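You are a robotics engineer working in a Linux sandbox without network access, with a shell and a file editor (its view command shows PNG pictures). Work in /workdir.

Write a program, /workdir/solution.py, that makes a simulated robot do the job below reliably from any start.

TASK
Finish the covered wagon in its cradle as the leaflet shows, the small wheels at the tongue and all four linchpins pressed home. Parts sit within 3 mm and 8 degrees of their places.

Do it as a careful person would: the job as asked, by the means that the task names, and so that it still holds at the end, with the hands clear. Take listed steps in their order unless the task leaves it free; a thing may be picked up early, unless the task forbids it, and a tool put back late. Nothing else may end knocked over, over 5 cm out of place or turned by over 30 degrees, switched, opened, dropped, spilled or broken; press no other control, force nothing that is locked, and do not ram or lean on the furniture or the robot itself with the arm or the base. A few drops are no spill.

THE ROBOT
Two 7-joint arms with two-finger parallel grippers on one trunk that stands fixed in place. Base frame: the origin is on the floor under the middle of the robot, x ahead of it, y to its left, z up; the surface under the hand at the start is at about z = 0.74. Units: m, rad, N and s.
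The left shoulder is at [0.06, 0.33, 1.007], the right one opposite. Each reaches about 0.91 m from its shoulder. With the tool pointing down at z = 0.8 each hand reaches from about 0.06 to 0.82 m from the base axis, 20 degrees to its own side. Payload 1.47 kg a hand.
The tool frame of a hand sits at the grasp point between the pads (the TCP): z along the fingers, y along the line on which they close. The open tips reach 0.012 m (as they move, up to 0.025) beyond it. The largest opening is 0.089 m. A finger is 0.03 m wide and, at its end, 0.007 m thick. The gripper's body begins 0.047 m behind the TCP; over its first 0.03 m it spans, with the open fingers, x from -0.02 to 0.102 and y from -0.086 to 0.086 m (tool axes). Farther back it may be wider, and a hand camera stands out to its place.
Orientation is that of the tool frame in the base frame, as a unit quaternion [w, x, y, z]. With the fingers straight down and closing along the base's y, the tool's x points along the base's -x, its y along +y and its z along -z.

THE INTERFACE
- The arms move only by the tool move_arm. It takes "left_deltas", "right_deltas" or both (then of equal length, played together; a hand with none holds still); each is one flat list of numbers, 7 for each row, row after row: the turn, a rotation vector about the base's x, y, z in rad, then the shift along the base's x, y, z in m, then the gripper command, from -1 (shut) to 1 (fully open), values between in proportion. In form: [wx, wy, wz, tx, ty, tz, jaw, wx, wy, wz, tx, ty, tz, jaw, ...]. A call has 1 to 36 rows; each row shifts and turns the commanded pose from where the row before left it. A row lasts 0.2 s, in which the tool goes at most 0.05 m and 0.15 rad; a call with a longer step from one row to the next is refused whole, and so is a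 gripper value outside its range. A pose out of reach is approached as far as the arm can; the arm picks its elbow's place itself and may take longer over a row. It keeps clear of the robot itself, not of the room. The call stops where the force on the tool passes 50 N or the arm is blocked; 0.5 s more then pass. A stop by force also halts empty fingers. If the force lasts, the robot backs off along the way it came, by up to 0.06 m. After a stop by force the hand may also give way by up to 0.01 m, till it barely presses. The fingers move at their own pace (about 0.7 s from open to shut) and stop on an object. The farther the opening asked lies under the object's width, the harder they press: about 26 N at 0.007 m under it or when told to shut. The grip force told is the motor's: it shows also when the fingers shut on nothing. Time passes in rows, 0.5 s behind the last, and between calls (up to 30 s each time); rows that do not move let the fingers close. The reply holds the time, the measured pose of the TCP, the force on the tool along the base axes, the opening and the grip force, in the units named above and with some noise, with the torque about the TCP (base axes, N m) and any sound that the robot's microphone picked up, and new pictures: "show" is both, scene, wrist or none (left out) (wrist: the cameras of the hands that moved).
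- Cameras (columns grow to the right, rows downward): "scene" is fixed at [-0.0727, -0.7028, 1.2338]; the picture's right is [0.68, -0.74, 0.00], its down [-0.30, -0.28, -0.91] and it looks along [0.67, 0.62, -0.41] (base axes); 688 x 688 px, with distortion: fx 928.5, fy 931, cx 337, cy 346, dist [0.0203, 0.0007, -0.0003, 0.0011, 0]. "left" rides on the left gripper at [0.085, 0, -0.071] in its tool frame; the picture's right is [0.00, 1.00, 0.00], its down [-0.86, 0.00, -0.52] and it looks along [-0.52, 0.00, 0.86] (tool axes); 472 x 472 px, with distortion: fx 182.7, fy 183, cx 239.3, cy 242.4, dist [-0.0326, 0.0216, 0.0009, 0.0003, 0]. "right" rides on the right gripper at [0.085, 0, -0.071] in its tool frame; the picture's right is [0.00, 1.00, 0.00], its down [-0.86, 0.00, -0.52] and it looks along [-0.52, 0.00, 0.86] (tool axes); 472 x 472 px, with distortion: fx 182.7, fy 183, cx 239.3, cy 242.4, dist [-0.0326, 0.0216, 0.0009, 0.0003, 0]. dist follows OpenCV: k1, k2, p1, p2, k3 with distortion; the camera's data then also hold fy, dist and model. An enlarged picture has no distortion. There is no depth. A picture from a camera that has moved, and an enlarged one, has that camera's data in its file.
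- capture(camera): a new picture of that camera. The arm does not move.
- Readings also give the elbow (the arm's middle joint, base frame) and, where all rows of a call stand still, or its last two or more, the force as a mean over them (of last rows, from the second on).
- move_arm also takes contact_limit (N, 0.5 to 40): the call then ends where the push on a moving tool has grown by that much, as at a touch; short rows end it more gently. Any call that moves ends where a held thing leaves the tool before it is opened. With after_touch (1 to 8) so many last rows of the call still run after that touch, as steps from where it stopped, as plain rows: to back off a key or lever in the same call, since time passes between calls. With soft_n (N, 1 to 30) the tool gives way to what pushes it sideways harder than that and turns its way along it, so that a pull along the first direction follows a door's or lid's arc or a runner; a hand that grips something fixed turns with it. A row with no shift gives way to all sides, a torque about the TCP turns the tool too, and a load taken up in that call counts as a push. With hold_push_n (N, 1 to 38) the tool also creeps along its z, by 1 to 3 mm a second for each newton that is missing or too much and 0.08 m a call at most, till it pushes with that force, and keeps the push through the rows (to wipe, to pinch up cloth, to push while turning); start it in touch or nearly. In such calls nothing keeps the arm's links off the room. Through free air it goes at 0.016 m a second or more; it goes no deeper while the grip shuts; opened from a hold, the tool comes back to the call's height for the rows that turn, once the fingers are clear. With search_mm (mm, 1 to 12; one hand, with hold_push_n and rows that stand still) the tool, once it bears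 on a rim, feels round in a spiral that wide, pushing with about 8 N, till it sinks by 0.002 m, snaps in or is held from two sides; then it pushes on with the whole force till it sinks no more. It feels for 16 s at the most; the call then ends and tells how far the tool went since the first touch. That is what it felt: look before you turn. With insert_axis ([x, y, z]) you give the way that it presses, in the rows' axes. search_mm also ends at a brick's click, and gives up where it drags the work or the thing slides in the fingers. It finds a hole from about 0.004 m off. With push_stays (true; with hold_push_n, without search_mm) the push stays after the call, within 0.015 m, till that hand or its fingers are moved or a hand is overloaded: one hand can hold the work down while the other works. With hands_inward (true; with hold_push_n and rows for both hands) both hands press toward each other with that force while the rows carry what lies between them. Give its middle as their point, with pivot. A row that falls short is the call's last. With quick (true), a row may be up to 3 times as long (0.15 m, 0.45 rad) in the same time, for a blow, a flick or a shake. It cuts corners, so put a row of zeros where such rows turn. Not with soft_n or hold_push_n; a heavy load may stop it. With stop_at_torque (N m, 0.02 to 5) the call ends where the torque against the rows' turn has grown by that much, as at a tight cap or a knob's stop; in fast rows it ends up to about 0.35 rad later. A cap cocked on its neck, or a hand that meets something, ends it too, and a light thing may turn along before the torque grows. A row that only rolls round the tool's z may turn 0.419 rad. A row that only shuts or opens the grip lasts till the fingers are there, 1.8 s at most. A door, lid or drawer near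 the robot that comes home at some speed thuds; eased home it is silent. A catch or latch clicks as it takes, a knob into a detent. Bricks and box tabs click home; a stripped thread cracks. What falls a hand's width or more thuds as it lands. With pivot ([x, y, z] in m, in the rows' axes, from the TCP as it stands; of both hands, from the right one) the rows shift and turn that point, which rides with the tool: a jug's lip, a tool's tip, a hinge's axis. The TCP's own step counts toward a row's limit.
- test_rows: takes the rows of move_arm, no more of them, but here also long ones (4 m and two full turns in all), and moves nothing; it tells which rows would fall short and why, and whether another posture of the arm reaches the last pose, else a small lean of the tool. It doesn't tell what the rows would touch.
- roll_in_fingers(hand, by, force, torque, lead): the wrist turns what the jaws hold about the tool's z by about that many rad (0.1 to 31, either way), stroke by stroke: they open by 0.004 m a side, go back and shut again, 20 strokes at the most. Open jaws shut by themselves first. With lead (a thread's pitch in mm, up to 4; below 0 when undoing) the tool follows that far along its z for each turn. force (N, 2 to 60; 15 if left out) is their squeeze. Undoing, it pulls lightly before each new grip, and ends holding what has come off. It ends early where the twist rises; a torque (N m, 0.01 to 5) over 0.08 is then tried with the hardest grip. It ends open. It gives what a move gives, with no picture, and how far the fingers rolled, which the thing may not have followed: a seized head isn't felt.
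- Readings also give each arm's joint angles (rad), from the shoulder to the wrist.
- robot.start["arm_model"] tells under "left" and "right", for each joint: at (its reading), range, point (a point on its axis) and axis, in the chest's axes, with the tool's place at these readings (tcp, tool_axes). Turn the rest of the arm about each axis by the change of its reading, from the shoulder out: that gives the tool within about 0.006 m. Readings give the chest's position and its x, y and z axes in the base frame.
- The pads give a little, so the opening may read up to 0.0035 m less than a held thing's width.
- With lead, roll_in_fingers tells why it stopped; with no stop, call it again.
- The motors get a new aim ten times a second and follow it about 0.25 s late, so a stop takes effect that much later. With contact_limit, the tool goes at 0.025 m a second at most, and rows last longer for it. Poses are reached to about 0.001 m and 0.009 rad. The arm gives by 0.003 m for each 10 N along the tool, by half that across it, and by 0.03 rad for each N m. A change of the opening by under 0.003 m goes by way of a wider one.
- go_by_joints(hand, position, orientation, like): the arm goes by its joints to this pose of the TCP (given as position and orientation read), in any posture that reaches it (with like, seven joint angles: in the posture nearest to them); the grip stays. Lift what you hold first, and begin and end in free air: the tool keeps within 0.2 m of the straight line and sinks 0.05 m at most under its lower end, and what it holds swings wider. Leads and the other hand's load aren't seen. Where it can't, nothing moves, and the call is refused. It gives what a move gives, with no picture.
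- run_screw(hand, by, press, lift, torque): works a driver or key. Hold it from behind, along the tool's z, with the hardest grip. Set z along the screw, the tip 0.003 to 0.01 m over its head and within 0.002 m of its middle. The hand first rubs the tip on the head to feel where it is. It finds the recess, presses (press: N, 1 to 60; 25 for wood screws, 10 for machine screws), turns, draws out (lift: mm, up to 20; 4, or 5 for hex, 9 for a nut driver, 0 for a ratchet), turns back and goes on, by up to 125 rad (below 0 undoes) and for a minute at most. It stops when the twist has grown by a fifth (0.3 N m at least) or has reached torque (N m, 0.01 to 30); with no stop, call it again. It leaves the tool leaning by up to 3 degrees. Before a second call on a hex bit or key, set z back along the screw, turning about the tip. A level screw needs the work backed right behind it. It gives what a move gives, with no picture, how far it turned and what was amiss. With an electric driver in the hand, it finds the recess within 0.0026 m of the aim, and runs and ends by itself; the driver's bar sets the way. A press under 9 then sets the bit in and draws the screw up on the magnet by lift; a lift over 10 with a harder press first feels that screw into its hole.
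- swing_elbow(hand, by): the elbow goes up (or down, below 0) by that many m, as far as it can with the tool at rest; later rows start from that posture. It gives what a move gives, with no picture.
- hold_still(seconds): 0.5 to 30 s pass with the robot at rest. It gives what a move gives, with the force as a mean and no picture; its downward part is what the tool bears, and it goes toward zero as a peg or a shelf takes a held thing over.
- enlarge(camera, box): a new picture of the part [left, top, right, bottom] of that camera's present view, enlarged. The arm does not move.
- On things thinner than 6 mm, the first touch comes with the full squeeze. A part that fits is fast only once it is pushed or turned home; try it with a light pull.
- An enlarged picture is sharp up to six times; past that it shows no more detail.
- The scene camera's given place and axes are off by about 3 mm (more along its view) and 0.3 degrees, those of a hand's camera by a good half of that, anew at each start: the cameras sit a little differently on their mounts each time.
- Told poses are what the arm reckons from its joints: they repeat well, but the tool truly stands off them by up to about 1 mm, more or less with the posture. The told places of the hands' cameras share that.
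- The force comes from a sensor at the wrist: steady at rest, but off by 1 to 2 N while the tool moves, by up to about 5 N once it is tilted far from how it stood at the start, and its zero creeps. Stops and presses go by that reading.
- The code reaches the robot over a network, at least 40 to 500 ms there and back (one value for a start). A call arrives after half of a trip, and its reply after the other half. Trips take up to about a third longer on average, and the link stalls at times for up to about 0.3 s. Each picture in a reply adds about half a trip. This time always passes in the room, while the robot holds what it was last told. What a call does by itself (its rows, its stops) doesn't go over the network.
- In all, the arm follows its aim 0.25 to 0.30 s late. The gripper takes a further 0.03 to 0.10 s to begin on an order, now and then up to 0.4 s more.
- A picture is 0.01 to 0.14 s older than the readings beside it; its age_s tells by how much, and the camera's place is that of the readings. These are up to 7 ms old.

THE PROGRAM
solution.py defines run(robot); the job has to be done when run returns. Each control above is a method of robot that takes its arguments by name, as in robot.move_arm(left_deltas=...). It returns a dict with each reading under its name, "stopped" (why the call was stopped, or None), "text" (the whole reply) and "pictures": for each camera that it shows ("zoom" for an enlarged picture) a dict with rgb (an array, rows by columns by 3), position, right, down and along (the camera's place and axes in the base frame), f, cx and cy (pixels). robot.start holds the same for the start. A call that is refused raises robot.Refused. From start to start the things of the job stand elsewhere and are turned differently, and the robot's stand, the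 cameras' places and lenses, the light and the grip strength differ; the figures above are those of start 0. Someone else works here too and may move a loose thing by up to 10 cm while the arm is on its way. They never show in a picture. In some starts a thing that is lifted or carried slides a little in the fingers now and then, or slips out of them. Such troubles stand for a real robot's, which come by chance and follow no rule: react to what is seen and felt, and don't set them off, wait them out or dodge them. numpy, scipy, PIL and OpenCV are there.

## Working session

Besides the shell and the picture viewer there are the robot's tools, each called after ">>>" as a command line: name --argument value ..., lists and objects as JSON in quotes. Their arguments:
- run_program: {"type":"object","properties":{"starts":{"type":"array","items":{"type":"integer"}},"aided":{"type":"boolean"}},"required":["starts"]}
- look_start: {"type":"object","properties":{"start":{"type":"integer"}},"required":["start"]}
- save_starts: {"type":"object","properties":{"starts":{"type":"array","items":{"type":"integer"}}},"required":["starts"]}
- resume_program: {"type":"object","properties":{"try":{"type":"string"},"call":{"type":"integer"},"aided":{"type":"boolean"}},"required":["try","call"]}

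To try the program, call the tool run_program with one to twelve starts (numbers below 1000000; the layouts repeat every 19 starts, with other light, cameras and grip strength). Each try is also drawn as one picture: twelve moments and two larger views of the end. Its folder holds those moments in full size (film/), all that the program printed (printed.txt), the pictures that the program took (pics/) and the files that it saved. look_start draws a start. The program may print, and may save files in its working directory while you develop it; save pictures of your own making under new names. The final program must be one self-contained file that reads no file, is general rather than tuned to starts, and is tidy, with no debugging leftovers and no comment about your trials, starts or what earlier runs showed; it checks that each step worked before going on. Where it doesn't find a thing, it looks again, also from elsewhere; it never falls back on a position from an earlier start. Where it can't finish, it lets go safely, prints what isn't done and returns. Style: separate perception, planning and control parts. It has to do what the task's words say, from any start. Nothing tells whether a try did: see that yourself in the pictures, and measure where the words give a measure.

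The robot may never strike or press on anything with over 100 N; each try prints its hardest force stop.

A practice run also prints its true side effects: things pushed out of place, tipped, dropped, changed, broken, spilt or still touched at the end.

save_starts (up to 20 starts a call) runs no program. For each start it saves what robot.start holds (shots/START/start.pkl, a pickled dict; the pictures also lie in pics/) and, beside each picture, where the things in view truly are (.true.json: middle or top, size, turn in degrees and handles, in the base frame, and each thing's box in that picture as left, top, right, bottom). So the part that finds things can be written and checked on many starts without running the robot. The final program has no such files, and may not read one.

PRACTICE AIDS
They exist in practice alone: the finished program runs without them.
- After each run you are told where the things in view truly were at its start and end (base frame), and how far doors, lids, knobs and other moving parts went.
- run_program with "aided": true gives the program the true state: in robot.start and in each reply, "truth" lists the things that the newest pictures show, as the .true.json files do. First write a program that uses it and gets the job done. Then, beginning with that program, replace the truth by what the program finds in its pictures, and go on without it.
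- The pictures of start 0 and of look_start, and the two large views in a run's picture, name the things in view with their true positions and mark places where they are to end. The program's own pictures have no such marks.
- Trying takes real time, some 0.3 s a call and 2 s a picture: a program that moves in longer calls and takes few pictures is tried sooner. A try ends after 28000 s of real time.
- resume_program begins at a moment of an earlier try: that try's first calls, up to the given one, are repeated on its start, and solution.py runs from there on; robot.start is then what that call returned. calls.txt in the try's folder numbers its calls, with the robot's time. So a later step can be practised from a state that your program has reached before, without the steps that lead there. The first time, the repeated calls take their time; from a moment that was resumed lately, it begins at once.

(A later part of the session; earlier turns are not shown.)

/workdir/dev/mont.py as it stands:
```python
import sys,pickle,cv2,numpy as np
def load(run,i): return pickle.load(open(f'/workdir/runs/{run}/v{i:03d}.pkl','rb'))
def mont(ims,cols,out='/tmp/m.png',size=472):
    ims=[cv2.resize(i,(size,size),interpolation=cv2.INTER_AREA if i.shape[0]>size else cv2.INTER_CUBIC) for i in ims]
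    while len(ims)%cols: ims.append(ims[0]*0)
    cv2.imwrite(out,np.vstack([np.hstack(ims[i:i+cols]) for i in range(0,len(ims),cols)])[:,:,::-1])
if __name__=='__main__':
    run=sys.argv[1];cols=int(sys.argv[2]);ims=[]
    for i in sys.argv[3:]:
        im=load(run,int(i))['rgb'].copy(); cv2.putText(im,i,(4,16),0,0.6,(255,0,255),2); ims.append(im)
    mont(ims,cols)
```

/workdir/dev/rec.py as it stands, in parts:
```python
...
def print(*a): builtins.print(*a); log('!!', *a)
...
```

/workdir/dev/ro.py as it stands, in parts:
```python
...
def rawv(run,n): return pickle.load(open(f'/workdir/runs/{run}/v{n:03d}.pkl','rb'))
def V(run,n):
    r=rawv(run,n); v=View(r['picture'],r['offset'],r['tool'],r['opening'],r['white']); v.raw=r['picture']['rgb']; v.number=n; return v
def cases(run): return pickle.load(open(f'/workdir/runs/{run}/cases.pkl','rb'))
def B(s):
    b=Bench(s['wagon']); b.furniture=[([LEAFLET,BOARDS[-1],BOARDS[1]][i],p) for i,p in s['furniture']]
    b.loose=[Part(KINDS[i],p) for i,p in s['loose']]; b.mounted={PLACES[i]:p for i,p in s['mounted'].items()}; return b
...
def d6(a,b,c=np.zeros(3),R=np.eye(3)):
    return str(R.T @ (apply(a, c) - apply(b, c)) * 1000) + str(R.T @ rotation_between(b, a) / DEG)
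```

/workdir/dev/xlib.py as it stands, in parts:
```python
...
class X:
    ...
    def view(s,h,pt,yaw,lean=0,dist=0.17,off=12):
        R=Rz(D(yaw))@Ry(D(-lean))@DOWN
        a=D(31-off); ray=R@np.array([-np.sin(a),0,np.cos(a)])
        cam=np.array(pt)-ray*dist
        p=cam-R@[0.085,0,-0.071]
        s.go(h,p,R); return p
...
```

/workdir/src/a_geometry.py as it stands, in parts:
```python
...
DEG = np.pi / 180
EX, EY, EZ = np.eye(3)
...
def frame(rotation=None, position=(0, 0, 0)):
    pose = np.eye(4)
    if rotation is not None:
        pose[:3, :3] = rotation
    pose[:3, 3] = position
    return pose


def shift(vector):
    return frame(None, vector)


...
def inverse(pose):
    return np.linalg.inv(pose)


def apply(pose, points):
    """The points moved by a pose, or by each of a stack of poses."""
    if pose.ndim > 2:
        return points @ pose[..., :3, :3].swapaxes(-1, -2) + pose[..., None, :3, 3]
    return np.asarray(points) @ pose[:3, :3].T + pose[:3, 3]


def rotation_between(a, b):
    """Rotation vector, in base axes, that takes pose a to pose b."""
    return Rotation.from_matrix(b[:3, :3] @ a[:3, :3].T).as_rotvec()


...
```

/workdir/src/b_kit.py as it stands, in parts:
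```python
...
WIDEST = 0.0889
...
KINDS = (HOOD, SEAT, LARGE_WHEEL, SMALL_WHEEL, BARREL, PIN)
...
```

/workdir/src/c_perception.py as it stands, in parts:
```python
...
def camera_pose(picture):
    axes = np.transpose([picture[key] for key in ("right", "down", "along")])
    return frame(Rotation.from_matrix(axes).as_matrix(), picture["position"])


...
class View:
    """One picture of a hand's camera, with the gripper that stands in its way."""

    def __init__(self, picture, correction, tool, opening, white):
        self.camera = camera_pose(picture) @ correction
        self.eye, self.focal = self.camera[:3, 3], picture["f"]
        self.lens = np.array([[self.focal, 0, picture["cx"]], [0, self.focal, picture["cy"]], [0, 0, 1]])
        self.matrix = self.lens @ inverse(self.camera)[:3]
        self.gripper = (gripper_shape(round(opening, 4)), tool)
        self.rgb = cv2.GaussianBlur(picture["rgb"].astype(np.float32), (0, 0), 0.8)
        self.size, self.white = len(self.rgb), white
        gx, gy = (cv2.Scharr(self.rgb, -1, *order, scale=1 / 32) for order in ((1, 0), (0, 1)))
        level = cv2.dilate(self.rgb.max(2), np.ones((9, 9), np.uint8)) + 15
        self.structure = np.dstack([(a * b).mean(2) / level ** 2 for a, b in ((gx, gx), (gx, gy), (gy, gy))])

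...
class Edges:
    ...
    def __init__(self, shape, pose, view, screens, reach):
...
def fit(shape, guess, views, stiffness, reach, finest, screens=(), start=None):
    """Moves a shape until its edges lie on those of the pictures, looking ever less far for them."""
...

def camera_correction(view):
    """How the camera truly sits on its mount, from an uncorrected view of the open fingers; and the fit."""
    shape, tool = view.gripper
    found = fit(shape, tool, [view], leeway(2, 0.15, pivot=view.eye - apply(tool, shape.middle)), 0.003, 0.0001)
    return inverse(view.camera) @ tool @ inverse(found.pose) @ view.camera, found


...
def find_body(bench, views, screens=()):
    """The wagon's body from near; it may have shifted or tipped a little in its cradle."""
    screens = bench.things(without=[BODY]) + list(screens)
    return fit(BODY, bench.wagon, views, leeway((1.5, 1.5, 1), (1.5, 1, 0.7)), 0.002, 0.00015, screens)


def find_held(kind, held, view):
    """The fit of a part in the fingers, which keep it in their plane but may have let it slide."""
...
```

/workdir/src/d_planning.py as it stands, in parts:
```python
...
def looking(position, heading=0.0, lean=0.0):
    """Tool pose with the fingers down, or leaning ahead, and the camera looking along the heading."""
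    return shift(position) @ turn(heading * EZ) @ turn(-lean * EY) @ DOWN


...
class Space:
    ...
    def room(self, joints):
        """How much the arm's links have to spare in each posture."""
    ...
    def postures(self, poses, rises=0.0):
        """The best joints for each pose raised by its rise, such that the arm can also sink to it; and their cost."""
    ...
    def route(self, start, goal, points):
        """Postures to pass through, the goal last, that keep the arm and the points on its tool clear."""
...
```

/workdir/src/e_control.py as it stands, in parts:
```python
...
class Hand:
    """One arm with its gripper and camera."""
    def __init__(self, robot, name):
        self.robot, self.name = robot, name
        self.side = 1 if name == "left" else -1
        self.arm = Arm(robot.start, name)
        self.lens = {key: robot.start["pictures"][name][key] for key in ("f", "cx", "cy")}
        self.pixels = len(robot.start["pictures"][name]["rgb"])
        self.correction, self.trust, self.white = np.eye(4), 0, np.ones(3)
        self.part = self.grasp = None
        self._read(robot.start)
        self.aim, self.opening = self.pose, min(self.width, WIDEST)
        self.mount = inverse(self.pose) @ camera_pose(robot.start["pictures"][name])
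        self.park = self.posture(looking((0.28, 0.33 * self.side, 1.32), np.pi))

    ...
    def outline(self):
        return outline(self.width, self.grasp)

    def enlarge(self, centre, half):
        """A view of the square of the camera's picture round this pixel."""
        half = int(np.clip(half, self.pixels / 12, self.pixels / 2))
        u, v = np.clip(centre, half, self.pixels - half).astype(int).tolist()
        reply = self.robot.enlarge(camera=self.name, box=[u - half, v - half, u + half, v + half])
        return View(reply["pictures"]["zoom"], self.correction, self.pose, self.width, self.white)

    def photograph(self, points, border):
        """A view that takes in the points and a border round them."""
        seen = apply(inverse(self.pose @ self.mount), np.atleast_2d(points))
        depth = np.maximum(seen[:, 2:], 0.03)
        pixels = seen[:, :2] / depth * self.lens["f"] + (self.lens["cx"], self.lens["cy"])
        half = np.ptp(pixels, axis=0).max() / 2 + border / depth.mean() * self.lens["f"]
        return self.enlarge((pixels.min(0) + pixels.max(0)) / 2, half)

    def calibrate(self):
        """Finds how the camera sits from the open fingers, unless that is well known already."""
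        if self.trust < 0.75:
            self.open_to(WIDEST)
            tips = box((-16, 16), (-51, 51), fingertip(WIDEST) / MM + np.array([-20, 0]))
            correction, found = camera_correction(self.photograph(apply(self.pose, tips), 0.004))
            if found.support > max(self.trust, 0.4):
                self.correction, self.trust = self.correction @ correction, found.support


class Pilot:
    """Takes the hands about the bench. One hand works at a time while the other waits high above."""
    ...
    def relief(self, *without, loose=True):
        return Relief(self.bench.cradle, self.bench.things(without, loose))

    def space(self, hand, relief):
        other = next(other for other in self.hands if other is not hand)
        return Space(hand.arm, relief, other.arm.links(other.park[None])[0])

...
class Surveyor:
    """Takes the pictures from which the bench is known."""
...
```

View /tmp/m.png

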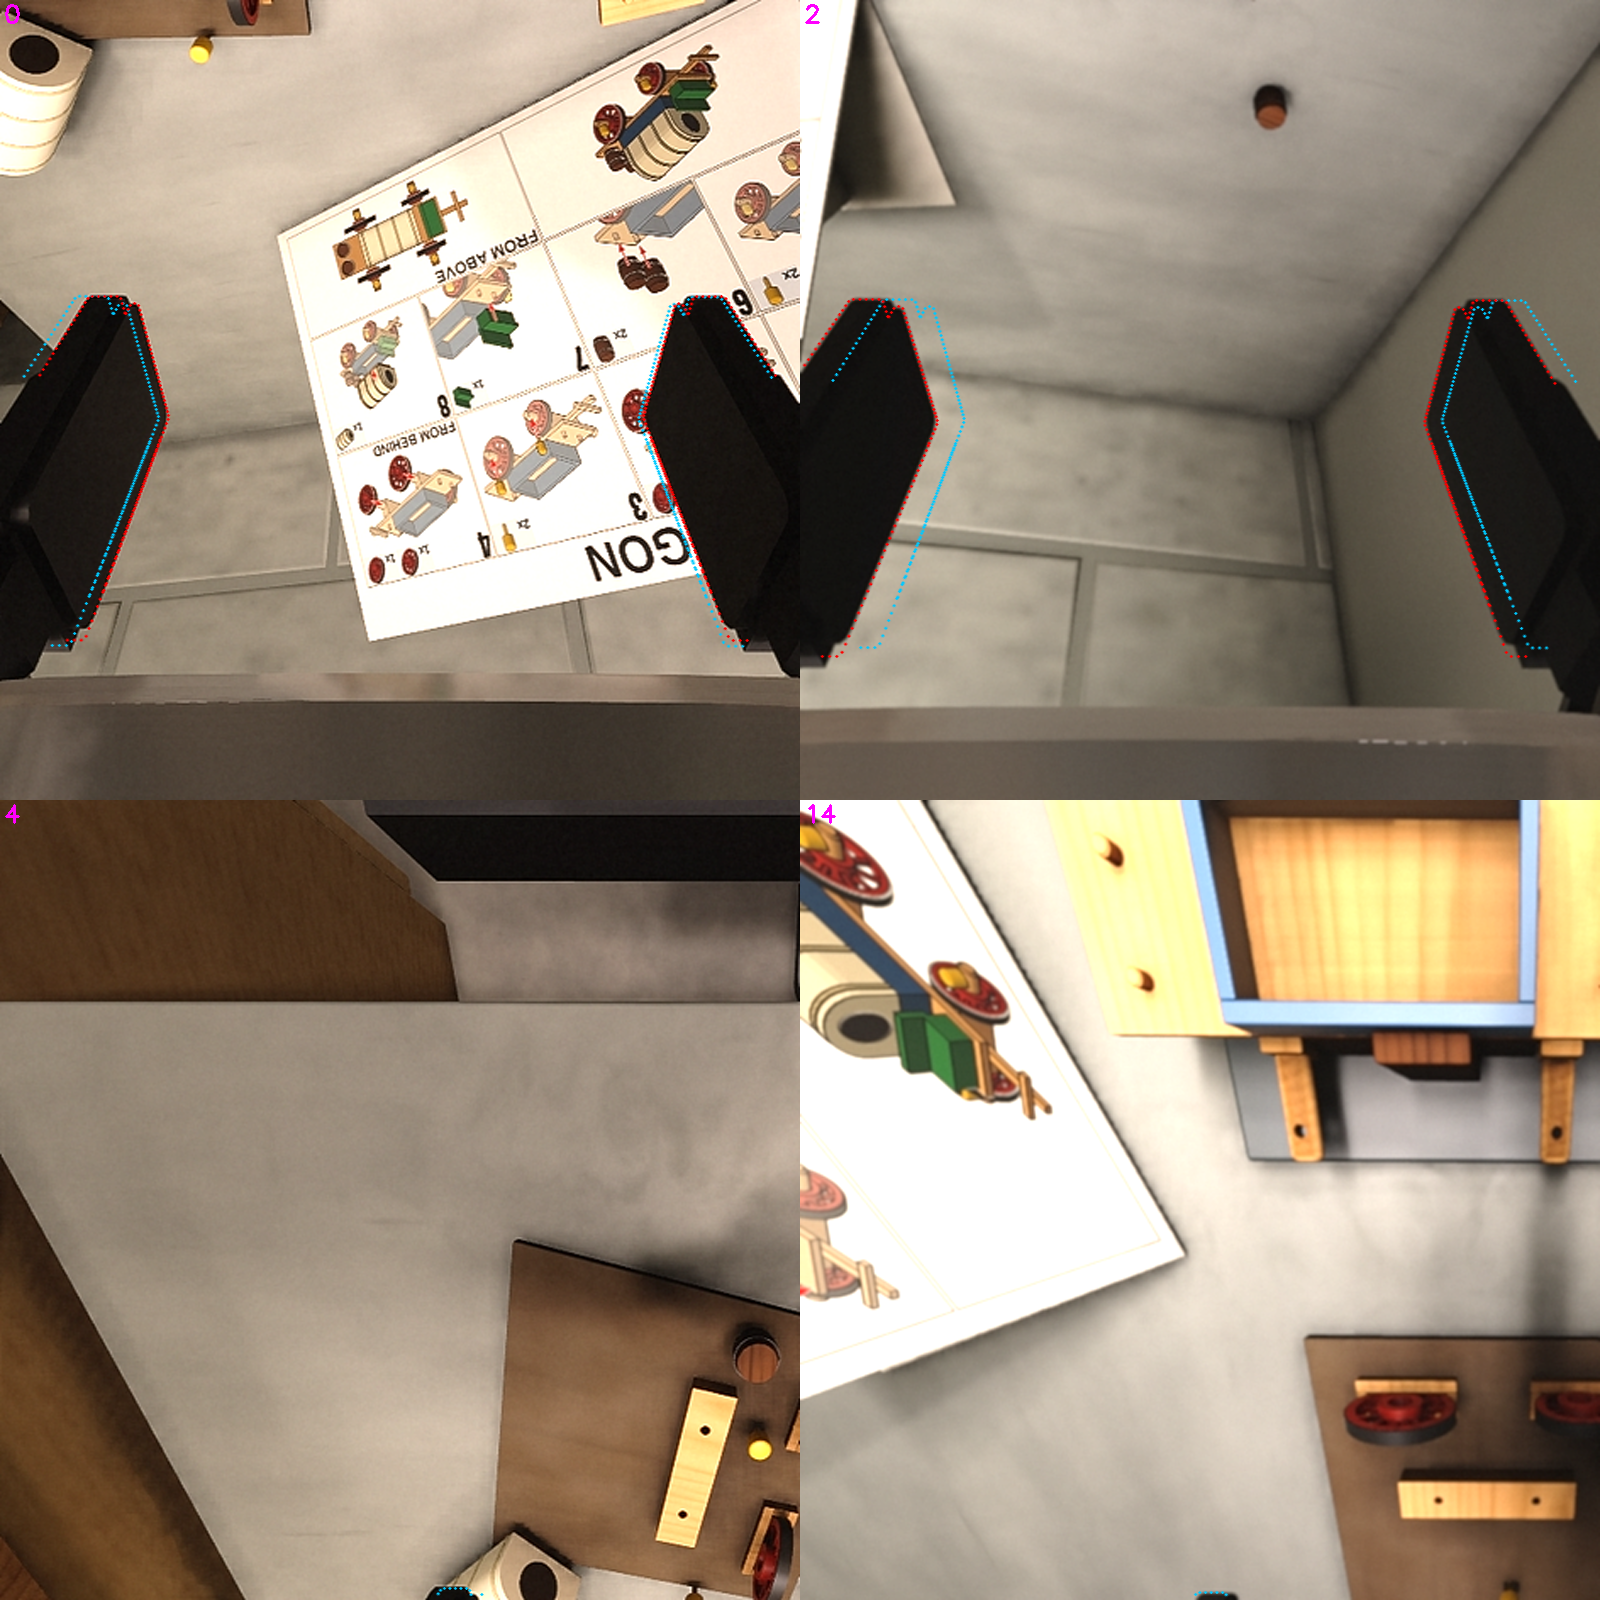

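```bash
cd /workdir/dev; cat > t1.py <<'EOF'
from ro import *
run='010_start5'; ims=[]
for n in range(65):
    r=rawv(run,n); v=V(run,n); T=v.gripper[1]
    m=inverse(T)@camera_pose(r['picture'])
    cor,f=camera_correction(v)
    if f.length>0.02: print(n,r['by'][1:3],f"{r['opening']*1e3:.1f}",m[:3,3]*1e3,m[:3,2].round(3),int(r['picture']['f']),int(r['picture']['cx']),int(r['picture']['cy']),r['offset'][:3,3]*1e3,d6(cor,np.eye(4)),f"{f.support:.2f} {f.length*1e3:.0f}")
EOF
python3 t1.py
```

```text
0 ['calibrate', 'discover'] 88.8 [ 83.91   0.46 -70.71] [-0.52  0.    0.86] 384 236 111 [0. 0. 0.] [-1.3  -0.22 -1.39][-0.01 -0.01  0.05] 0.81 100
1 ['run', 'run'] 88.8 [ 83.91   0.46 -70.71] [-0.52  0.    0.86] 183 239 242 [-1.3  -0.22 -1.39] [0.11 0.19 0.13][0.   0.01 0.02] 0.78 100
2 ['calibrate', 'discover'] 88.8 [ 85.29  -0.62 -70.51] [-0.52  0.    0.86] 384 236 109 [0. 0. 0.] [3.9  0.45 2.25][ 0.01  0.05 -0.03] 0.79 85
3 ['run', 'run'] 88.8 [ 85.29  -0.62 -70.51] [-0.52  0.    0.86] 183 239 242 [3.9  0.45 2.25] [0.16 0.13 0.38][ 0.01  0.01 -0.  ] 0.75 86
20 ['look_in_hand', 'put_on'] 45.6 [ 85.3    0.   -70.66] [-0.52  0.    0.85] 972 237 -35 [3.9  0.45 2.25] [-0.49 -0.63 -2.7 ][-0.   -0.01  0.  ] 0.36 46
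21 ['look_at_wagon', 'put_on'] 45.6 [ 85.3    0.   -70.66] [-0.52  0.    0.85] 657 273 132 [3.9  0.45 2.25] [-0.57 -0.19 -0.3 ][-0.   -0.01 -0.04] 0.26 59
22 ['look_in_hand', 'put_on'] 45.6 [ 85.1    0.32 -70.66] [-0.52  0.    0.85] 972 232 -29 [3.9  0.45 2.25] [-0.76 -0.56 -2.16][-0.   -0.02 -0.03] 0.30 43
23 ['look_at_wagon', 'put_on'] 45.6 [ 85.1    0.32 -70.76] [-0.52  0.    0.85] 533 272 10 [3.9  0.45 2.25] [-0.94 -0.39 -0.49][ 0.   -0.03 -0.03] 0.23 70
28 ['look_in_hand', 'put_on'] 55.1 [ 84.8    0.04 -70.76] [-0.52  0.    0.85] 791 237 36 [3.9  0.45 2.25] [-0.5  -0.78 -1.51][ 0.   -0.01  0.01] 0.40 49
29 ['look_at_wagon', 'put_on'] 55.1 [ 84.8    0.04 -70.76] [-0.52  0.    0.85] 457 269 348 [3.9  0.45 2.25] [-0.54 -0.64 -0.4 ][ 0.01 -0.    0.02] 0.48 34
30 ['look_in_hand', 'put_on'] 55.1 [ 85.22  -0.44 -70.65] [-0.52  0.    0.85] 791 232 36 [3.9  0.45 2.25] [-0.28 -0.42 -1.42][-0.   -0.    0.01] 0.42 48
31 ['look_at_wagon', 'put_on'] 55.1 [ 85.22  -0.44 -70.75] [-0.52  0.    0.85] 306 270 271 [3.9  0.45 2.25] [-0.26 -0.44 -0.52][-0.    0.    0.02] 0.48 71
32 ['look_at_wagon', 'look_at_place'] 88.8 [ 84.8    1.1  -70.95] [-0.52 -0.    0.86] 467 265 317 [-1.3  -0.22 -1.39] [-0.43  0.6   0.68][-0.   -0.01 -0.01] 0.82 27
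36 ['look_in_hand', 'put_on'] 11.9 [ 85.83  -0.97 -70.96] [-0.52  0.    0.86] 1098 237 -33 [-1.3  -0.22 -1.39] [ 0.87  1.35 -0.16][-0.02  0.01  0.01] 0.46 58
55 ['look_in_hand', 'put_on'] 11.9 [ 85.     0.32 -70.95] [-0.52  0.    0.86] 1098 237 -51 [3.9  0.45 2.25] [-1.2  -0.48 -0.15][ 0.   -0.01  0.  ] 0.39 56
56 ['look_at_wagon', 'put_on'] 11.9 [ 85.     0.32 -70.95] [-0.52  0.    0.86] 952 305 133 [3.9  0.45 2.25] [-0.53 -0.49 -0.34][ 0.   -0.01  0.01] 0.35 44
57 ['look_in_hand', 'put_on'] 11.9 [ 85.25   0.2  -71.04] [-0.52  0.    0.86] 1099 231 -45 [3.9  0.45 2.25] [-0.87 -0.29  0.55][ 0.   -0.01  0.  ] 0.36 55
58 ['look_at_wagon', 'put_on'] 11.9 [ 85.26   0.2  -71.14] [-0.52  0.    0.86] 777 310 57 [3.9  0.45 2.25] [-0.65 -0.25  0.5 ][ 0.   -0.01  0.02] 0.32 62
59 ['look_at_wagon', 'look_at_place'] 16.7 [ 85.27   0.3  -70.6 ] [-0.52  0.    0.86] 932 304 156 [3.9  0.45 2.25] [-0.73 -0.05  0.17][ 0.   -0.01 -0.01] 0.39 41
64 ['look_in_hand', 'put_on'] 11.9 [ 85.54  -1.38 -70.66] [-0.52  0.    0.85] 1098 237 -27 [-1.3  -0.22 -1.39] [1.32 1.04 0.1 ][-0.01  0.02 -0.  ] 0.42 57
```

```bash
cd /workdir/dev; cat > t1.py <<'EOF'
from ro import *
run='010_start5'; ims=[]
r=rawv(run,0); print({k:v for k,v in r['picture'].items() if k!='rgb'})
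N=frame(np.transpose([[0,1,0],[-np.cos(np.arcsin(0.5185)),0,-0.5185],[-0.5185,0,np.cos(np.arcsin(0.5185))]]),(0.085,0,-0.071))
for n in range(0,65):
    r=rawv(run,n); T=r['tool']; C=camera_pose(r['picture'])
    if n in range(4,18,2) or n in range(37,53,2) : continue
    print(n,'R' if r['offset'][0,3]<0 else 'L',T[:3,3].round(3),f"cam{np.arctan2(T[1,0],T[0,0])/DEG:4.0f}",(C-T@N)[:3,3]*1e3,T[:3,:3].T@rotation_between(T@N,C)*1e3)
EOF
python3 t1.py; python3 - <<'EOF'
import pickle
s=pickle.load(open('/workdir/shots/0/start.pkl','rb'))
print({k:v for k,v in s.items() if k not in('pictures','arm_model','text','truth')})
print({k:v for k,v in s['pictures']['left'].items() if k!='rgb'})
EOF
```

```text
{'position': array([ 0.36, -0.17,  1.13]), 'right': array([0.26, 0.97, 0.  ]), 'down': array([ 0.73, -0.2 ,  0.66]), 'along': array([ 0.64, -0.17, -0.75]), 'f': 384.2, 'cx': 236.7, 'cy': 111.8, 'age_s': 0.079}
0 L [ 0.45 -0.2   1.08] cam 165 [ 1.21  0.15 -0.09] [ 0.32  2.12 -1.69]
1 R [ 0.45 -0.2   1.08] cam 165 [ 1.21  0.15 -0.09] [ 0.32  2.12 -1.69]
2 L [0.45 0.2  1.08] cam-165 [-0.03 -0.65 -0.54] [-0.91  1.22 -2.84]
3 L [0.45 0.2  1.08] cam-165 [-0.03 -0.65 -0.54] [-0.92  1.18 -2.75]
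5 R [ 0.35 -0.34  0.98] cam 180 [ 0.94 -0.8  -0.13] [-0.19  2.01 -1.61]
7 R [ 0.45 -0.34  0.98] cam 180 [ 1.14 -0.36 -0.23] [ 1.21  1.52 -1.95]
9 R [ 0.42 -0.23  0.98] cam  90 [ 0.86 -0.4   0.06] [ 0.02  2.57 -3.04]
11 R [ 0.42 -0.44  0.98] cam -90 [ 1.06 -0.3   0.06] [ 0.11  3.59 -0.44]
13 L [0.49 0.16 0.98] cam-180 [-0.38 -0.23 -0.14] [ 0.98  0.68 -1.55]
15 L [0.42 0.05 0.98] cam -90 [-0.02 -0.3  -0.06] [-0.65  2.12 -2.47]
17 L [0.42 0.26 0.98] cam  90 [ 0.06 -0.1  -0.22] [ 0.03 -0.1  -1.54]
18 L [0.38 0.09 0.84] cam  90 [ 0.16 -0.1  -0.1 ] [ 1.85  1.68 -2.02]
19 L [0.44 0.09 0.86] cam  90 [-0.14 -0.2   0.1 ] [-0.51  1.85 -2.  ]
20 L [ 0.4  -0.16  0.85] cam -90 [ 0.   -0.3  -0.34] [ 0.09  0.46 -2.62]
21 L [ 0.4  -0.16  0.85] cam -90 [ 0.   -0.3  -0.34] [ 0.14  0.46 -2.59]
22 L [ 0.4  -0.16  0.8 ] cam -90 [-0.32 -0.1  -0.34] [ 0.    0.43 -2.51]
23 L [ 0.4  -0.16  0.8 ] cam -90 [-0.32 -0.1  -0.24] [-0.02  0.39 -2.6 ]
24 L [ 0.4  -0.16  0.85] cam  90 [-0.02 -0.1   0.08] [ 0.17  1.07 -1.99]
25 L [ 0.4  -0.15  0.88] cam  90 [-0.18 -0.2  -0.04] [ 0.06  1.72 -1.54]
26 L [0.47 0.09 0.84] cam  89 [-0.56 -0.19 -0.1 ] [-0.09  1.17 -2.4 ]
27 L [0.41 0.09 0.86] cam  89 [-0.26  0.01 -0.1 ] [-0.29  1.04 -2.62]
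28 L [ 0.49 -0.16  0.86] cam  89 [ 0.04 -0.2  -0.24] [ 1.04  0.43 -2.64]
29 L [ 0.49 -0.16  0.86] cam  89 [ 0.04 -0.2  -0.24] [ 1.04  0.43 -2.64]
30 L [ 0.49 -0.17  0.81] cam  89 [-0.44  0.23 -0.35] [-0.73  0.16 -3.64]
31 L [ 0.49 -0.17  0.81] cam  89 [-0.44  0.23 -0.25] [-0.81  0.07 -3.6 ]
32 R [ 0.49 -0.17  0.85] cam  89 [ 1.1  -0.19 -0.1 ] [ 1.21  0.94 -0.48]
33 R [ 0.49 -0.15  0.87] cam  90 [ 1.18 -0.09 -0.01] [ 1.11  1.5  -2.4 ]
34 R [ 0.53 -0.35  0.84] cam  16 [ 1.11 -0.32 -0.26] [ 0.03  0.25 -1.07]
35 R [ 0.52 -0.29  0.86] cam  16 [ 1.21 -0.52 -0.26] [-0.24  0.31 -1.18]
36 R [ 0.4  -0.15  0.88] cam -89 [ 0.98 -0.81 -0.04] [-0.12  3.26 -1.6 ]
38 R [ 0.38 -0.26  0.98] cam 155 [ 1.   -0.54 -0.3 ] [-1.17  1.62 -0.95]
40 R [ 0.52 -0.25  0.98] cam 155 [ 0.82 -0.38 -0.24] [-0.16  0.67 -1.98]
42 R [ 0.45 -0.14  0.98] cam  65 [ 1.26 -0.43  0.1 ] [ 0.14  1.62 -2.35]
44 R [ 0.46 -0.35  0.98] cam-115 [ 1.04 -0.63 -0.27] [ 1.07  2.05 -1.13]
46 L [0.38 0.09 0.98] cam-155 [ 0.13 -0.25 -0.33] [-1.15  2.71 -2.41]
48 L [0.52 0.09 0.98] cam-155 [-0.24 -0.04 -0.16] [ 1.57  0.93 -2.42]
50 L [ 0.45 -0.02  0.98] cam -65 [ 0.15 -0.09 -0.17] [-1.22  2.27 -2.49]
52 L [0.45 0.19 0.98] cam 115 [-0.4   0.03 -0.04] [ 0.93  0.71 -0.95]
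53 L [0.42 0.23 0.84] cam  91 [-0.26 -0.04 -0.04] [ 0.71  0.45 -2.43]
54 L [0.36 0.23 0.86] cam  91 [-0.03  0.07 -0.24] [-0.29  0.26 -0.26]
55 L [ 0.4  -0.15  0.88] cam -74 [-0.3  -0.09 -0.05] [-0.8   2.32 -1.63]
56 L [ 0.4  -0.15  0.88] cam -74 [-0.3  -0.09 -0.05] [-0.77  2.33 -1.69]
57 L [ 0.41 -0.15  0.84] cam -74 [-0.12 -0.29  0.07] [ 0.99  1.5  -2.2 ]
58 L [ 0.41 -0.15  0.84] cam -74 [-0.12 -0.29  0.17] [ 1.09  1.63 -2.27]
59 L [ 0.41 -0.15  0.88] cam -74 [-0.23 -0.35 -0.39] [-0.6   2.   -0.21]
60 L [ 0.4  -0.14  0.88] cam-180 [ 0.04 -0.23 -0.1 ] [ 1.39  1.41 -2.09]
61 L [ 0.4  -0.14  0.88] cam-180 [ 0.17 -0.34 -0.14] [-0.45  3.72 -0.48]
62 R [ 0.53 -0.36  0.84] cam -59 [ 1.09 -0.37 -0.12] [-1.31  2.39 -0.74]
63 R [ 0.58 -0.33  0.86] cam -59 [ 1.09 -0.17 -0.22] [-1.94  2.06 -1.36]
64 R [ 0.49 -0.15  0.88] cam -90 [ 1.38 -0.49 -0.4 ] [ 0.56  0.8  -1.8 ]
{'stopped': None, 'time_s': 0.0, 'left_position': [0.349, 0.1771, 1.1065], 'left_orientation': [-0.001, 0.0, 1.0, 0.0], 'left_force': [0.0, 0.0, 0.0], 'left_torque': [0.0, 0.0, 0.0], 'left_grip_width': 0.0889, 'left_finger_force': 0.0, 'left_joint angles': [0.96, -0.539, -0.337, 2.105, -0.169, 1.552, -2.47], 'left_elbow': [0.0119, 0.4279, 1.284], 'right_position': [0.4373, -0.1512, 1.0364], 'right_orientation': [0.001, -0.001, 1.0, 0.0], 'right_force': [0.0, 0.0, 0.0], 'right_torque': [0.0, 0.0, 0.0], 'right_grip_width': 0.0889, 'right_finger_force': 0.0, 'right_joint angles': [1.477, -0.358, -0.89, 2.053, -0.284, 1.328, -2.456], 'right_elbow': [0.0942, -0.4048, 1.2931], 'chest position': [0.0002, -0.0, 1.0071], 'chest axes': [[1.0, -0.0002, 0.0], [0.0002, 1.0, 0.0], [0.0, 0.0, 1.0]]}
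{'position': array([0.2636, 0.177 , 1.1776]), 'right': array([-7.0e-04,  1.0e+00, -1.1e-03]), 'down': array([0.8565, 0.0011, 0.5162]), 'along': array([ 5.162e-01, -5.000e-04, -8.565e-01]), 'f': 182.7, 'cx': 239.3, 'cy': 242.4, 'fy': 183.0, 'dist': array([-0.0326,  0.0216,  0.0009,  0.0003,  0.    ]), 'model': 'radial', 'age_s': 0.099}
```

```bash
cd /workdir; python3 - <<'EOF'
import re
p='src/c_perception.py'; s=open(p).read()
s=s.replace('''    def __init__(self, picture, correction, tool, opening, white):
        self.camera = camera_pose(picture) @ correction
''','''    def __init__(self, picture, tool, mount, opening, white):
        self.camera = tool @ mount
''')
s=s.replace('''def camera_correction(view):
    """How the camera truly sits on its mount, from an uncorrected view of the open fingers; and the fit."""''','''def camera_mount(view):
    """How the camera truly sits on the tool, from a view of the open fingers; and how well they were met."""''')
s=s.replace('''    return inverse(view.camera) @ tool @ inverse(found.pose) @ view.camera, found
''','''    return inverse(found.pose) @ view.camera, found.support
''')
open(p,'w').write(s)
p='src/e_control.py'; s=open(p).read()
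s=s.replace("self.correction, self.trust, self.white = np.eye(4), 0, np.ones(3)","self.trust, self.white = 0, np.ones(3)")
s=s.replace('self.correction, self.pose, self.width, self.white)','self.pose, self.mount, self.width, self.white)')
s=s.replace('''            correction, found = camera_correction(self.photograph(apply(self.pose, tips), 0.004))
            if found.support > max(self.trust, 0.4):
                self.correction, self.trust = self.correction @ correction, found.support
''','''            mount, support = camera_mount(self.photograph(apply(self.pose, tips), 0.004))
            if support > max(self.trust, 0.4):
                self.mount, self.trust = mount, support
''')
open(p,'w').write(s)
p='dev/ro.py'; s=open(p).read()
s=s.replace('''    r=rawv(run,n); v=View(r['picture'],r['offset'],r['tool'],r['opening'],r['white'])''','''    r=rawv(run,n)
    if 'mount' not in r:
        k=0 if (r['offset'][0,3]<0 or n==0) else 2
        c=rawv(run,k); r['mount']=inverse(c['tool'])@camera_pose(c['picture'])@rawv(run,k+1)['offset']
    v=View(r['picture'],r['tool'],r['mount'],r['opening'],r['white'])''')
open(p,'w').write(s)
EOF
cd dev; cat > t1.py <<'EOF'
from ro import *
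run='010_start5'; ims=[]
for n in (20,21,22,23,28,29,30,31,32,36,55,56,57,58,59,64):
    v=V(run,n); T=v.gripper[1]
    m,s=camera_mount(v)
    print(n,d6(inverse(inverse(T)@v.camera)@m,np.eye(4)),f"{s:.2f}")
for c in cases(run):
    if c['f']=='held':
        v=V(run,c['views'][0]); T=v.gripper[1]; k=KINDS[c['kind']]
        f=find_held(k,c['held'],v); print(v.number,k.name,f"{f.support:.2f}",d6(f.pose,T@c['held'],k.shape.middle,T[:3,:3]),apply(inverse(T)@f.pose,k.shape.middle)*1e3)
    if c['f']=='body':
        b=B(c['bench']); f=find_body(b,[V(run,n) for n in c['views']],[(KINDS[i].shape,p) for i,p in c['screens']])
        print('   body',c['views'],f"{f.support:.2f}",d6(f.pose,shift((0.45,-0.085,0.74)),0.06*EZ))
start=pickle.load(open('/workdir/shots/5/start.pkl','rb'))
class R: pass
R.start=start
hands=[Hand(R,'right'),Hand(R,'left')]
b=B([c for c in cases(run) if c['f']=='held' or 'bench' in c][-2]['bench'])
pilot=Pilot(hands,b)
for hand in hands:
  for offset in Surveyor.SHIFTS:
    q=hand.park
    for x,y,heading in np.add(Surveyor.STATIONS,offset):
        spot=apply(b.cradle,(x,y*hand.side,0.24))
        poses=np.array([looking(spot-0.25*lean*EX,heading*DEG*hand.side) for lean in (0,0.15,0.3)])
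        sp=pilot.space(hand,pilot.relief()); J,costs=sp.postures(poses)
        if np.isfinite(costs).any():
            g=J[np.isfinite(costs).argmax()]
            r=sp.route(q,g,outline(WIDEST)); print(hand.name,round(x,2),round(y,2),heading,costs,None if r is None else len(r), g if r is None else '', q if r is None else '', sp.room(np.linspace(q,g,10)) if r is None else '')
            q=g
EOF
python3 t1.py
```

```text
20 [ 0.   -0.48 -2.85][-0.01 -0.01 -0.  ] 0.35
21 [-0.08 -0.04 -0.42][-0.01 -0.   -0.03] 0.25
22 [-0.08 -0.18 -1.71][-0.01 -0.01 -0.05] 0.25
23 [-0.12 -0.01 -0.61][-0.   -0.02 -0.04] 0.22
28 [-0.05 -0.2  -1.61][-0.01 -0.   -0.  ] 0.41
29 [-0.07 -0.02 -0.4 ][0.   0.   0.01] 0.49
30 [-0.04 -0.2  -1.55][-0.01 -0.    0.  ] 0.41
31 [-0.03 -0.15 -0.7 ][-0.01  0.    0.01] 0.49
32 [ 0.01  0.09 -0.01][ 0.   -0.01 -0.01] 0.82
36 [ 0.16 -0.02  0.63][ 0.    0.02 -0.05] 0.40
55 [-0.42 -0.15 -0.28][-0. -0. -0.] 0.39
56 [ 0.25 -0.13 -0.32][ 0.   -0.    0.01] 0.34
57 [-0.24  0.03  0.63][-0.   -0.01  0.01] 0.35
58 [-0.07  0.11  0.52][-0.    0.    0.01] 0.33
59 [-0.21  0.07  0.91][ 0.    0.01 -0.01] 0.38
64 [-0.46 -0.17 -0.29][ 0.   -0.    0.01] 0.43
20 small wheel 0.42 [1.08 0.06 0.09][ 0.03  0.4  -0.32] [-3.08  0.06 16.65]
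   body [21] 0.61 [ 0.3  -0.17  0.12][ 0.   -0.11 -0.12]
22 small wheel 0.40 [ 0.52 -0.21 -0.22][ 0.14  1.02 -1.32] [-2.78  0.18 16.26]
   body [21, 23] 0.56 [ 0.36 -0.5   0.45][-0.04 -0.3  -0.  ]
   body [24] 0.62 [ 0.71 -0.23  0.23][ 0.23 -0.65 -0.33]
   body [25] 0.63 [ 0.67 -0.52  0.12][ 0.09 -0.51 -0.51]
28 large wheel 0.39 [0.77 0.09 0.23][ 0.04 -0.39 -0.31] [ 4.75  0.09 15.21]
   body [29] 0.57 [ 0.65 -0.27  0.21][ 0.32  0.15 -0.68]
30 large wheel 0.27 [ 0.41 -0.31  0.29][0.01 0.67 0.24] [ 4.61  0.21 15.17]
   body [29, 31] 0.47 [ 0.56 -0.14  1.42][ 0.05  0.45 -0.67]
   body [32] 0.63 [-0.36  0.07 -0.03][0.09 0.08 0.17]
   body [33] 0.58 [ 0.01 -0.07 -0.37][-0.09 -0.01  0.87]
36 linchpin 0.52 [-2.85  0.07  0.99][-0.04  0.2   0.03] [-14.64   0.07  29.38]
55 linchpin 0.46 [-0.79  0.18  1.98][-0.36  2.33  0.18] [-14.05   0.18  29.61]
   body [56] 0.53 [-0.12  0.42  0.33][ 0.27 -0.26  1.13]
57 linchpin 0.46 [ 1.7  -0.06 -1.56][-3.05 -4.44  0.07] [-13.69   0.22  29.02]
   body [56, 58] 0.45 [-0.05  0.2   0.27][ 0.02 -0.17  1.03]
   body [59] 0.49 [-0.16  1.05  0.24][1.99 0.88 0.6 ]
   body [60] 0.38 [0.48 0.64 0.9 ][2.64 0.37 0.14]
   body [61] 0.39 [0.89 0.25 0.36][-0.07 -0.4  -0.04]
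64 linchpin 0.54 [-2.4   0.31  0.67][-2.55  0.23  0.37] [-13.85   0.31  28.84]
right -0.1 0.25 0.0 [0.26  inf  inf] 1   
right 0.04 0.25 0.0 [ inf 1.49 1.08] 1   
right -0.03 0.14 90.0 [0. 0. 0.] 1   
right -0.03 0.35 -90.0 [0. 0. 0.] 1   
right -0.07 0.17 25.0 [0.06 0.01 0.64] 1   
right 0.07 0.17 25.0 [0.27 0.23 0.18] 1   
right 0.0 0.06 115.0 [0. 0. 0.] 1   
right 0.0 0.27 -65.0 [0. 0. 0.] 1   
right -0.13 0.32 -25.0 [0.24  inf  inf] None [-1.48 -1.2   0.8   2.55  0.73  1.63  1.64] [ 0.   -0.44  0.    1.35  0.    2.24  0.  ] [-0.03 -0.03 -0.03 -0.02 -0.01  0.01  0.03  0.05  0.05  0.05]
right 0.01 0.32 -25.0 [0.2  0.14 0.07] 1   
right -0.06 0.21 65.0 [0.   0.   0.62] 1   
right -0.06 0.42 -115.0 [0. 0. 0.] 1   
left 0.04 0.25 0.0 [0.97 0.87 0.88] 1   
left -0.03 0.14 90.0 [0.  0.  0.2] 1   
left -0.03 0.35 -90.0 [0.08 0.24 0.24] 1   
left -0.07 0.17 25.0 [0.07 0.24 0.24] 1   
left 0.07 0.17 25.0 [0. 0. 0.] 1   
left 0.0 0.06 115.0 [0. 0. 0.] 1   
left 0.0 0.27 -65.0 [0.   0.17 0.24] 1   
left -0.13 0.32 -25.0 [0.24  inf  inf] None [-0.81 -1.12  0.8   2.53  0.7   1.57  2.32] [-0.   -0.44  0.    1.35 -0.    2.24 -0.  ] [-0.03 -0.03 -0.03 -0.02  0.    0.02  0.04  0.05  0.06  0.06]
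left 0.01 0.32 -25.0 [1.13 0.81 0.49] 1   
left -0.06 0.21 65.0 [0.2  0.24 0.24] 1   
left -0.06 0.42 -115.0 [0.   0.   0.24] 1   
```

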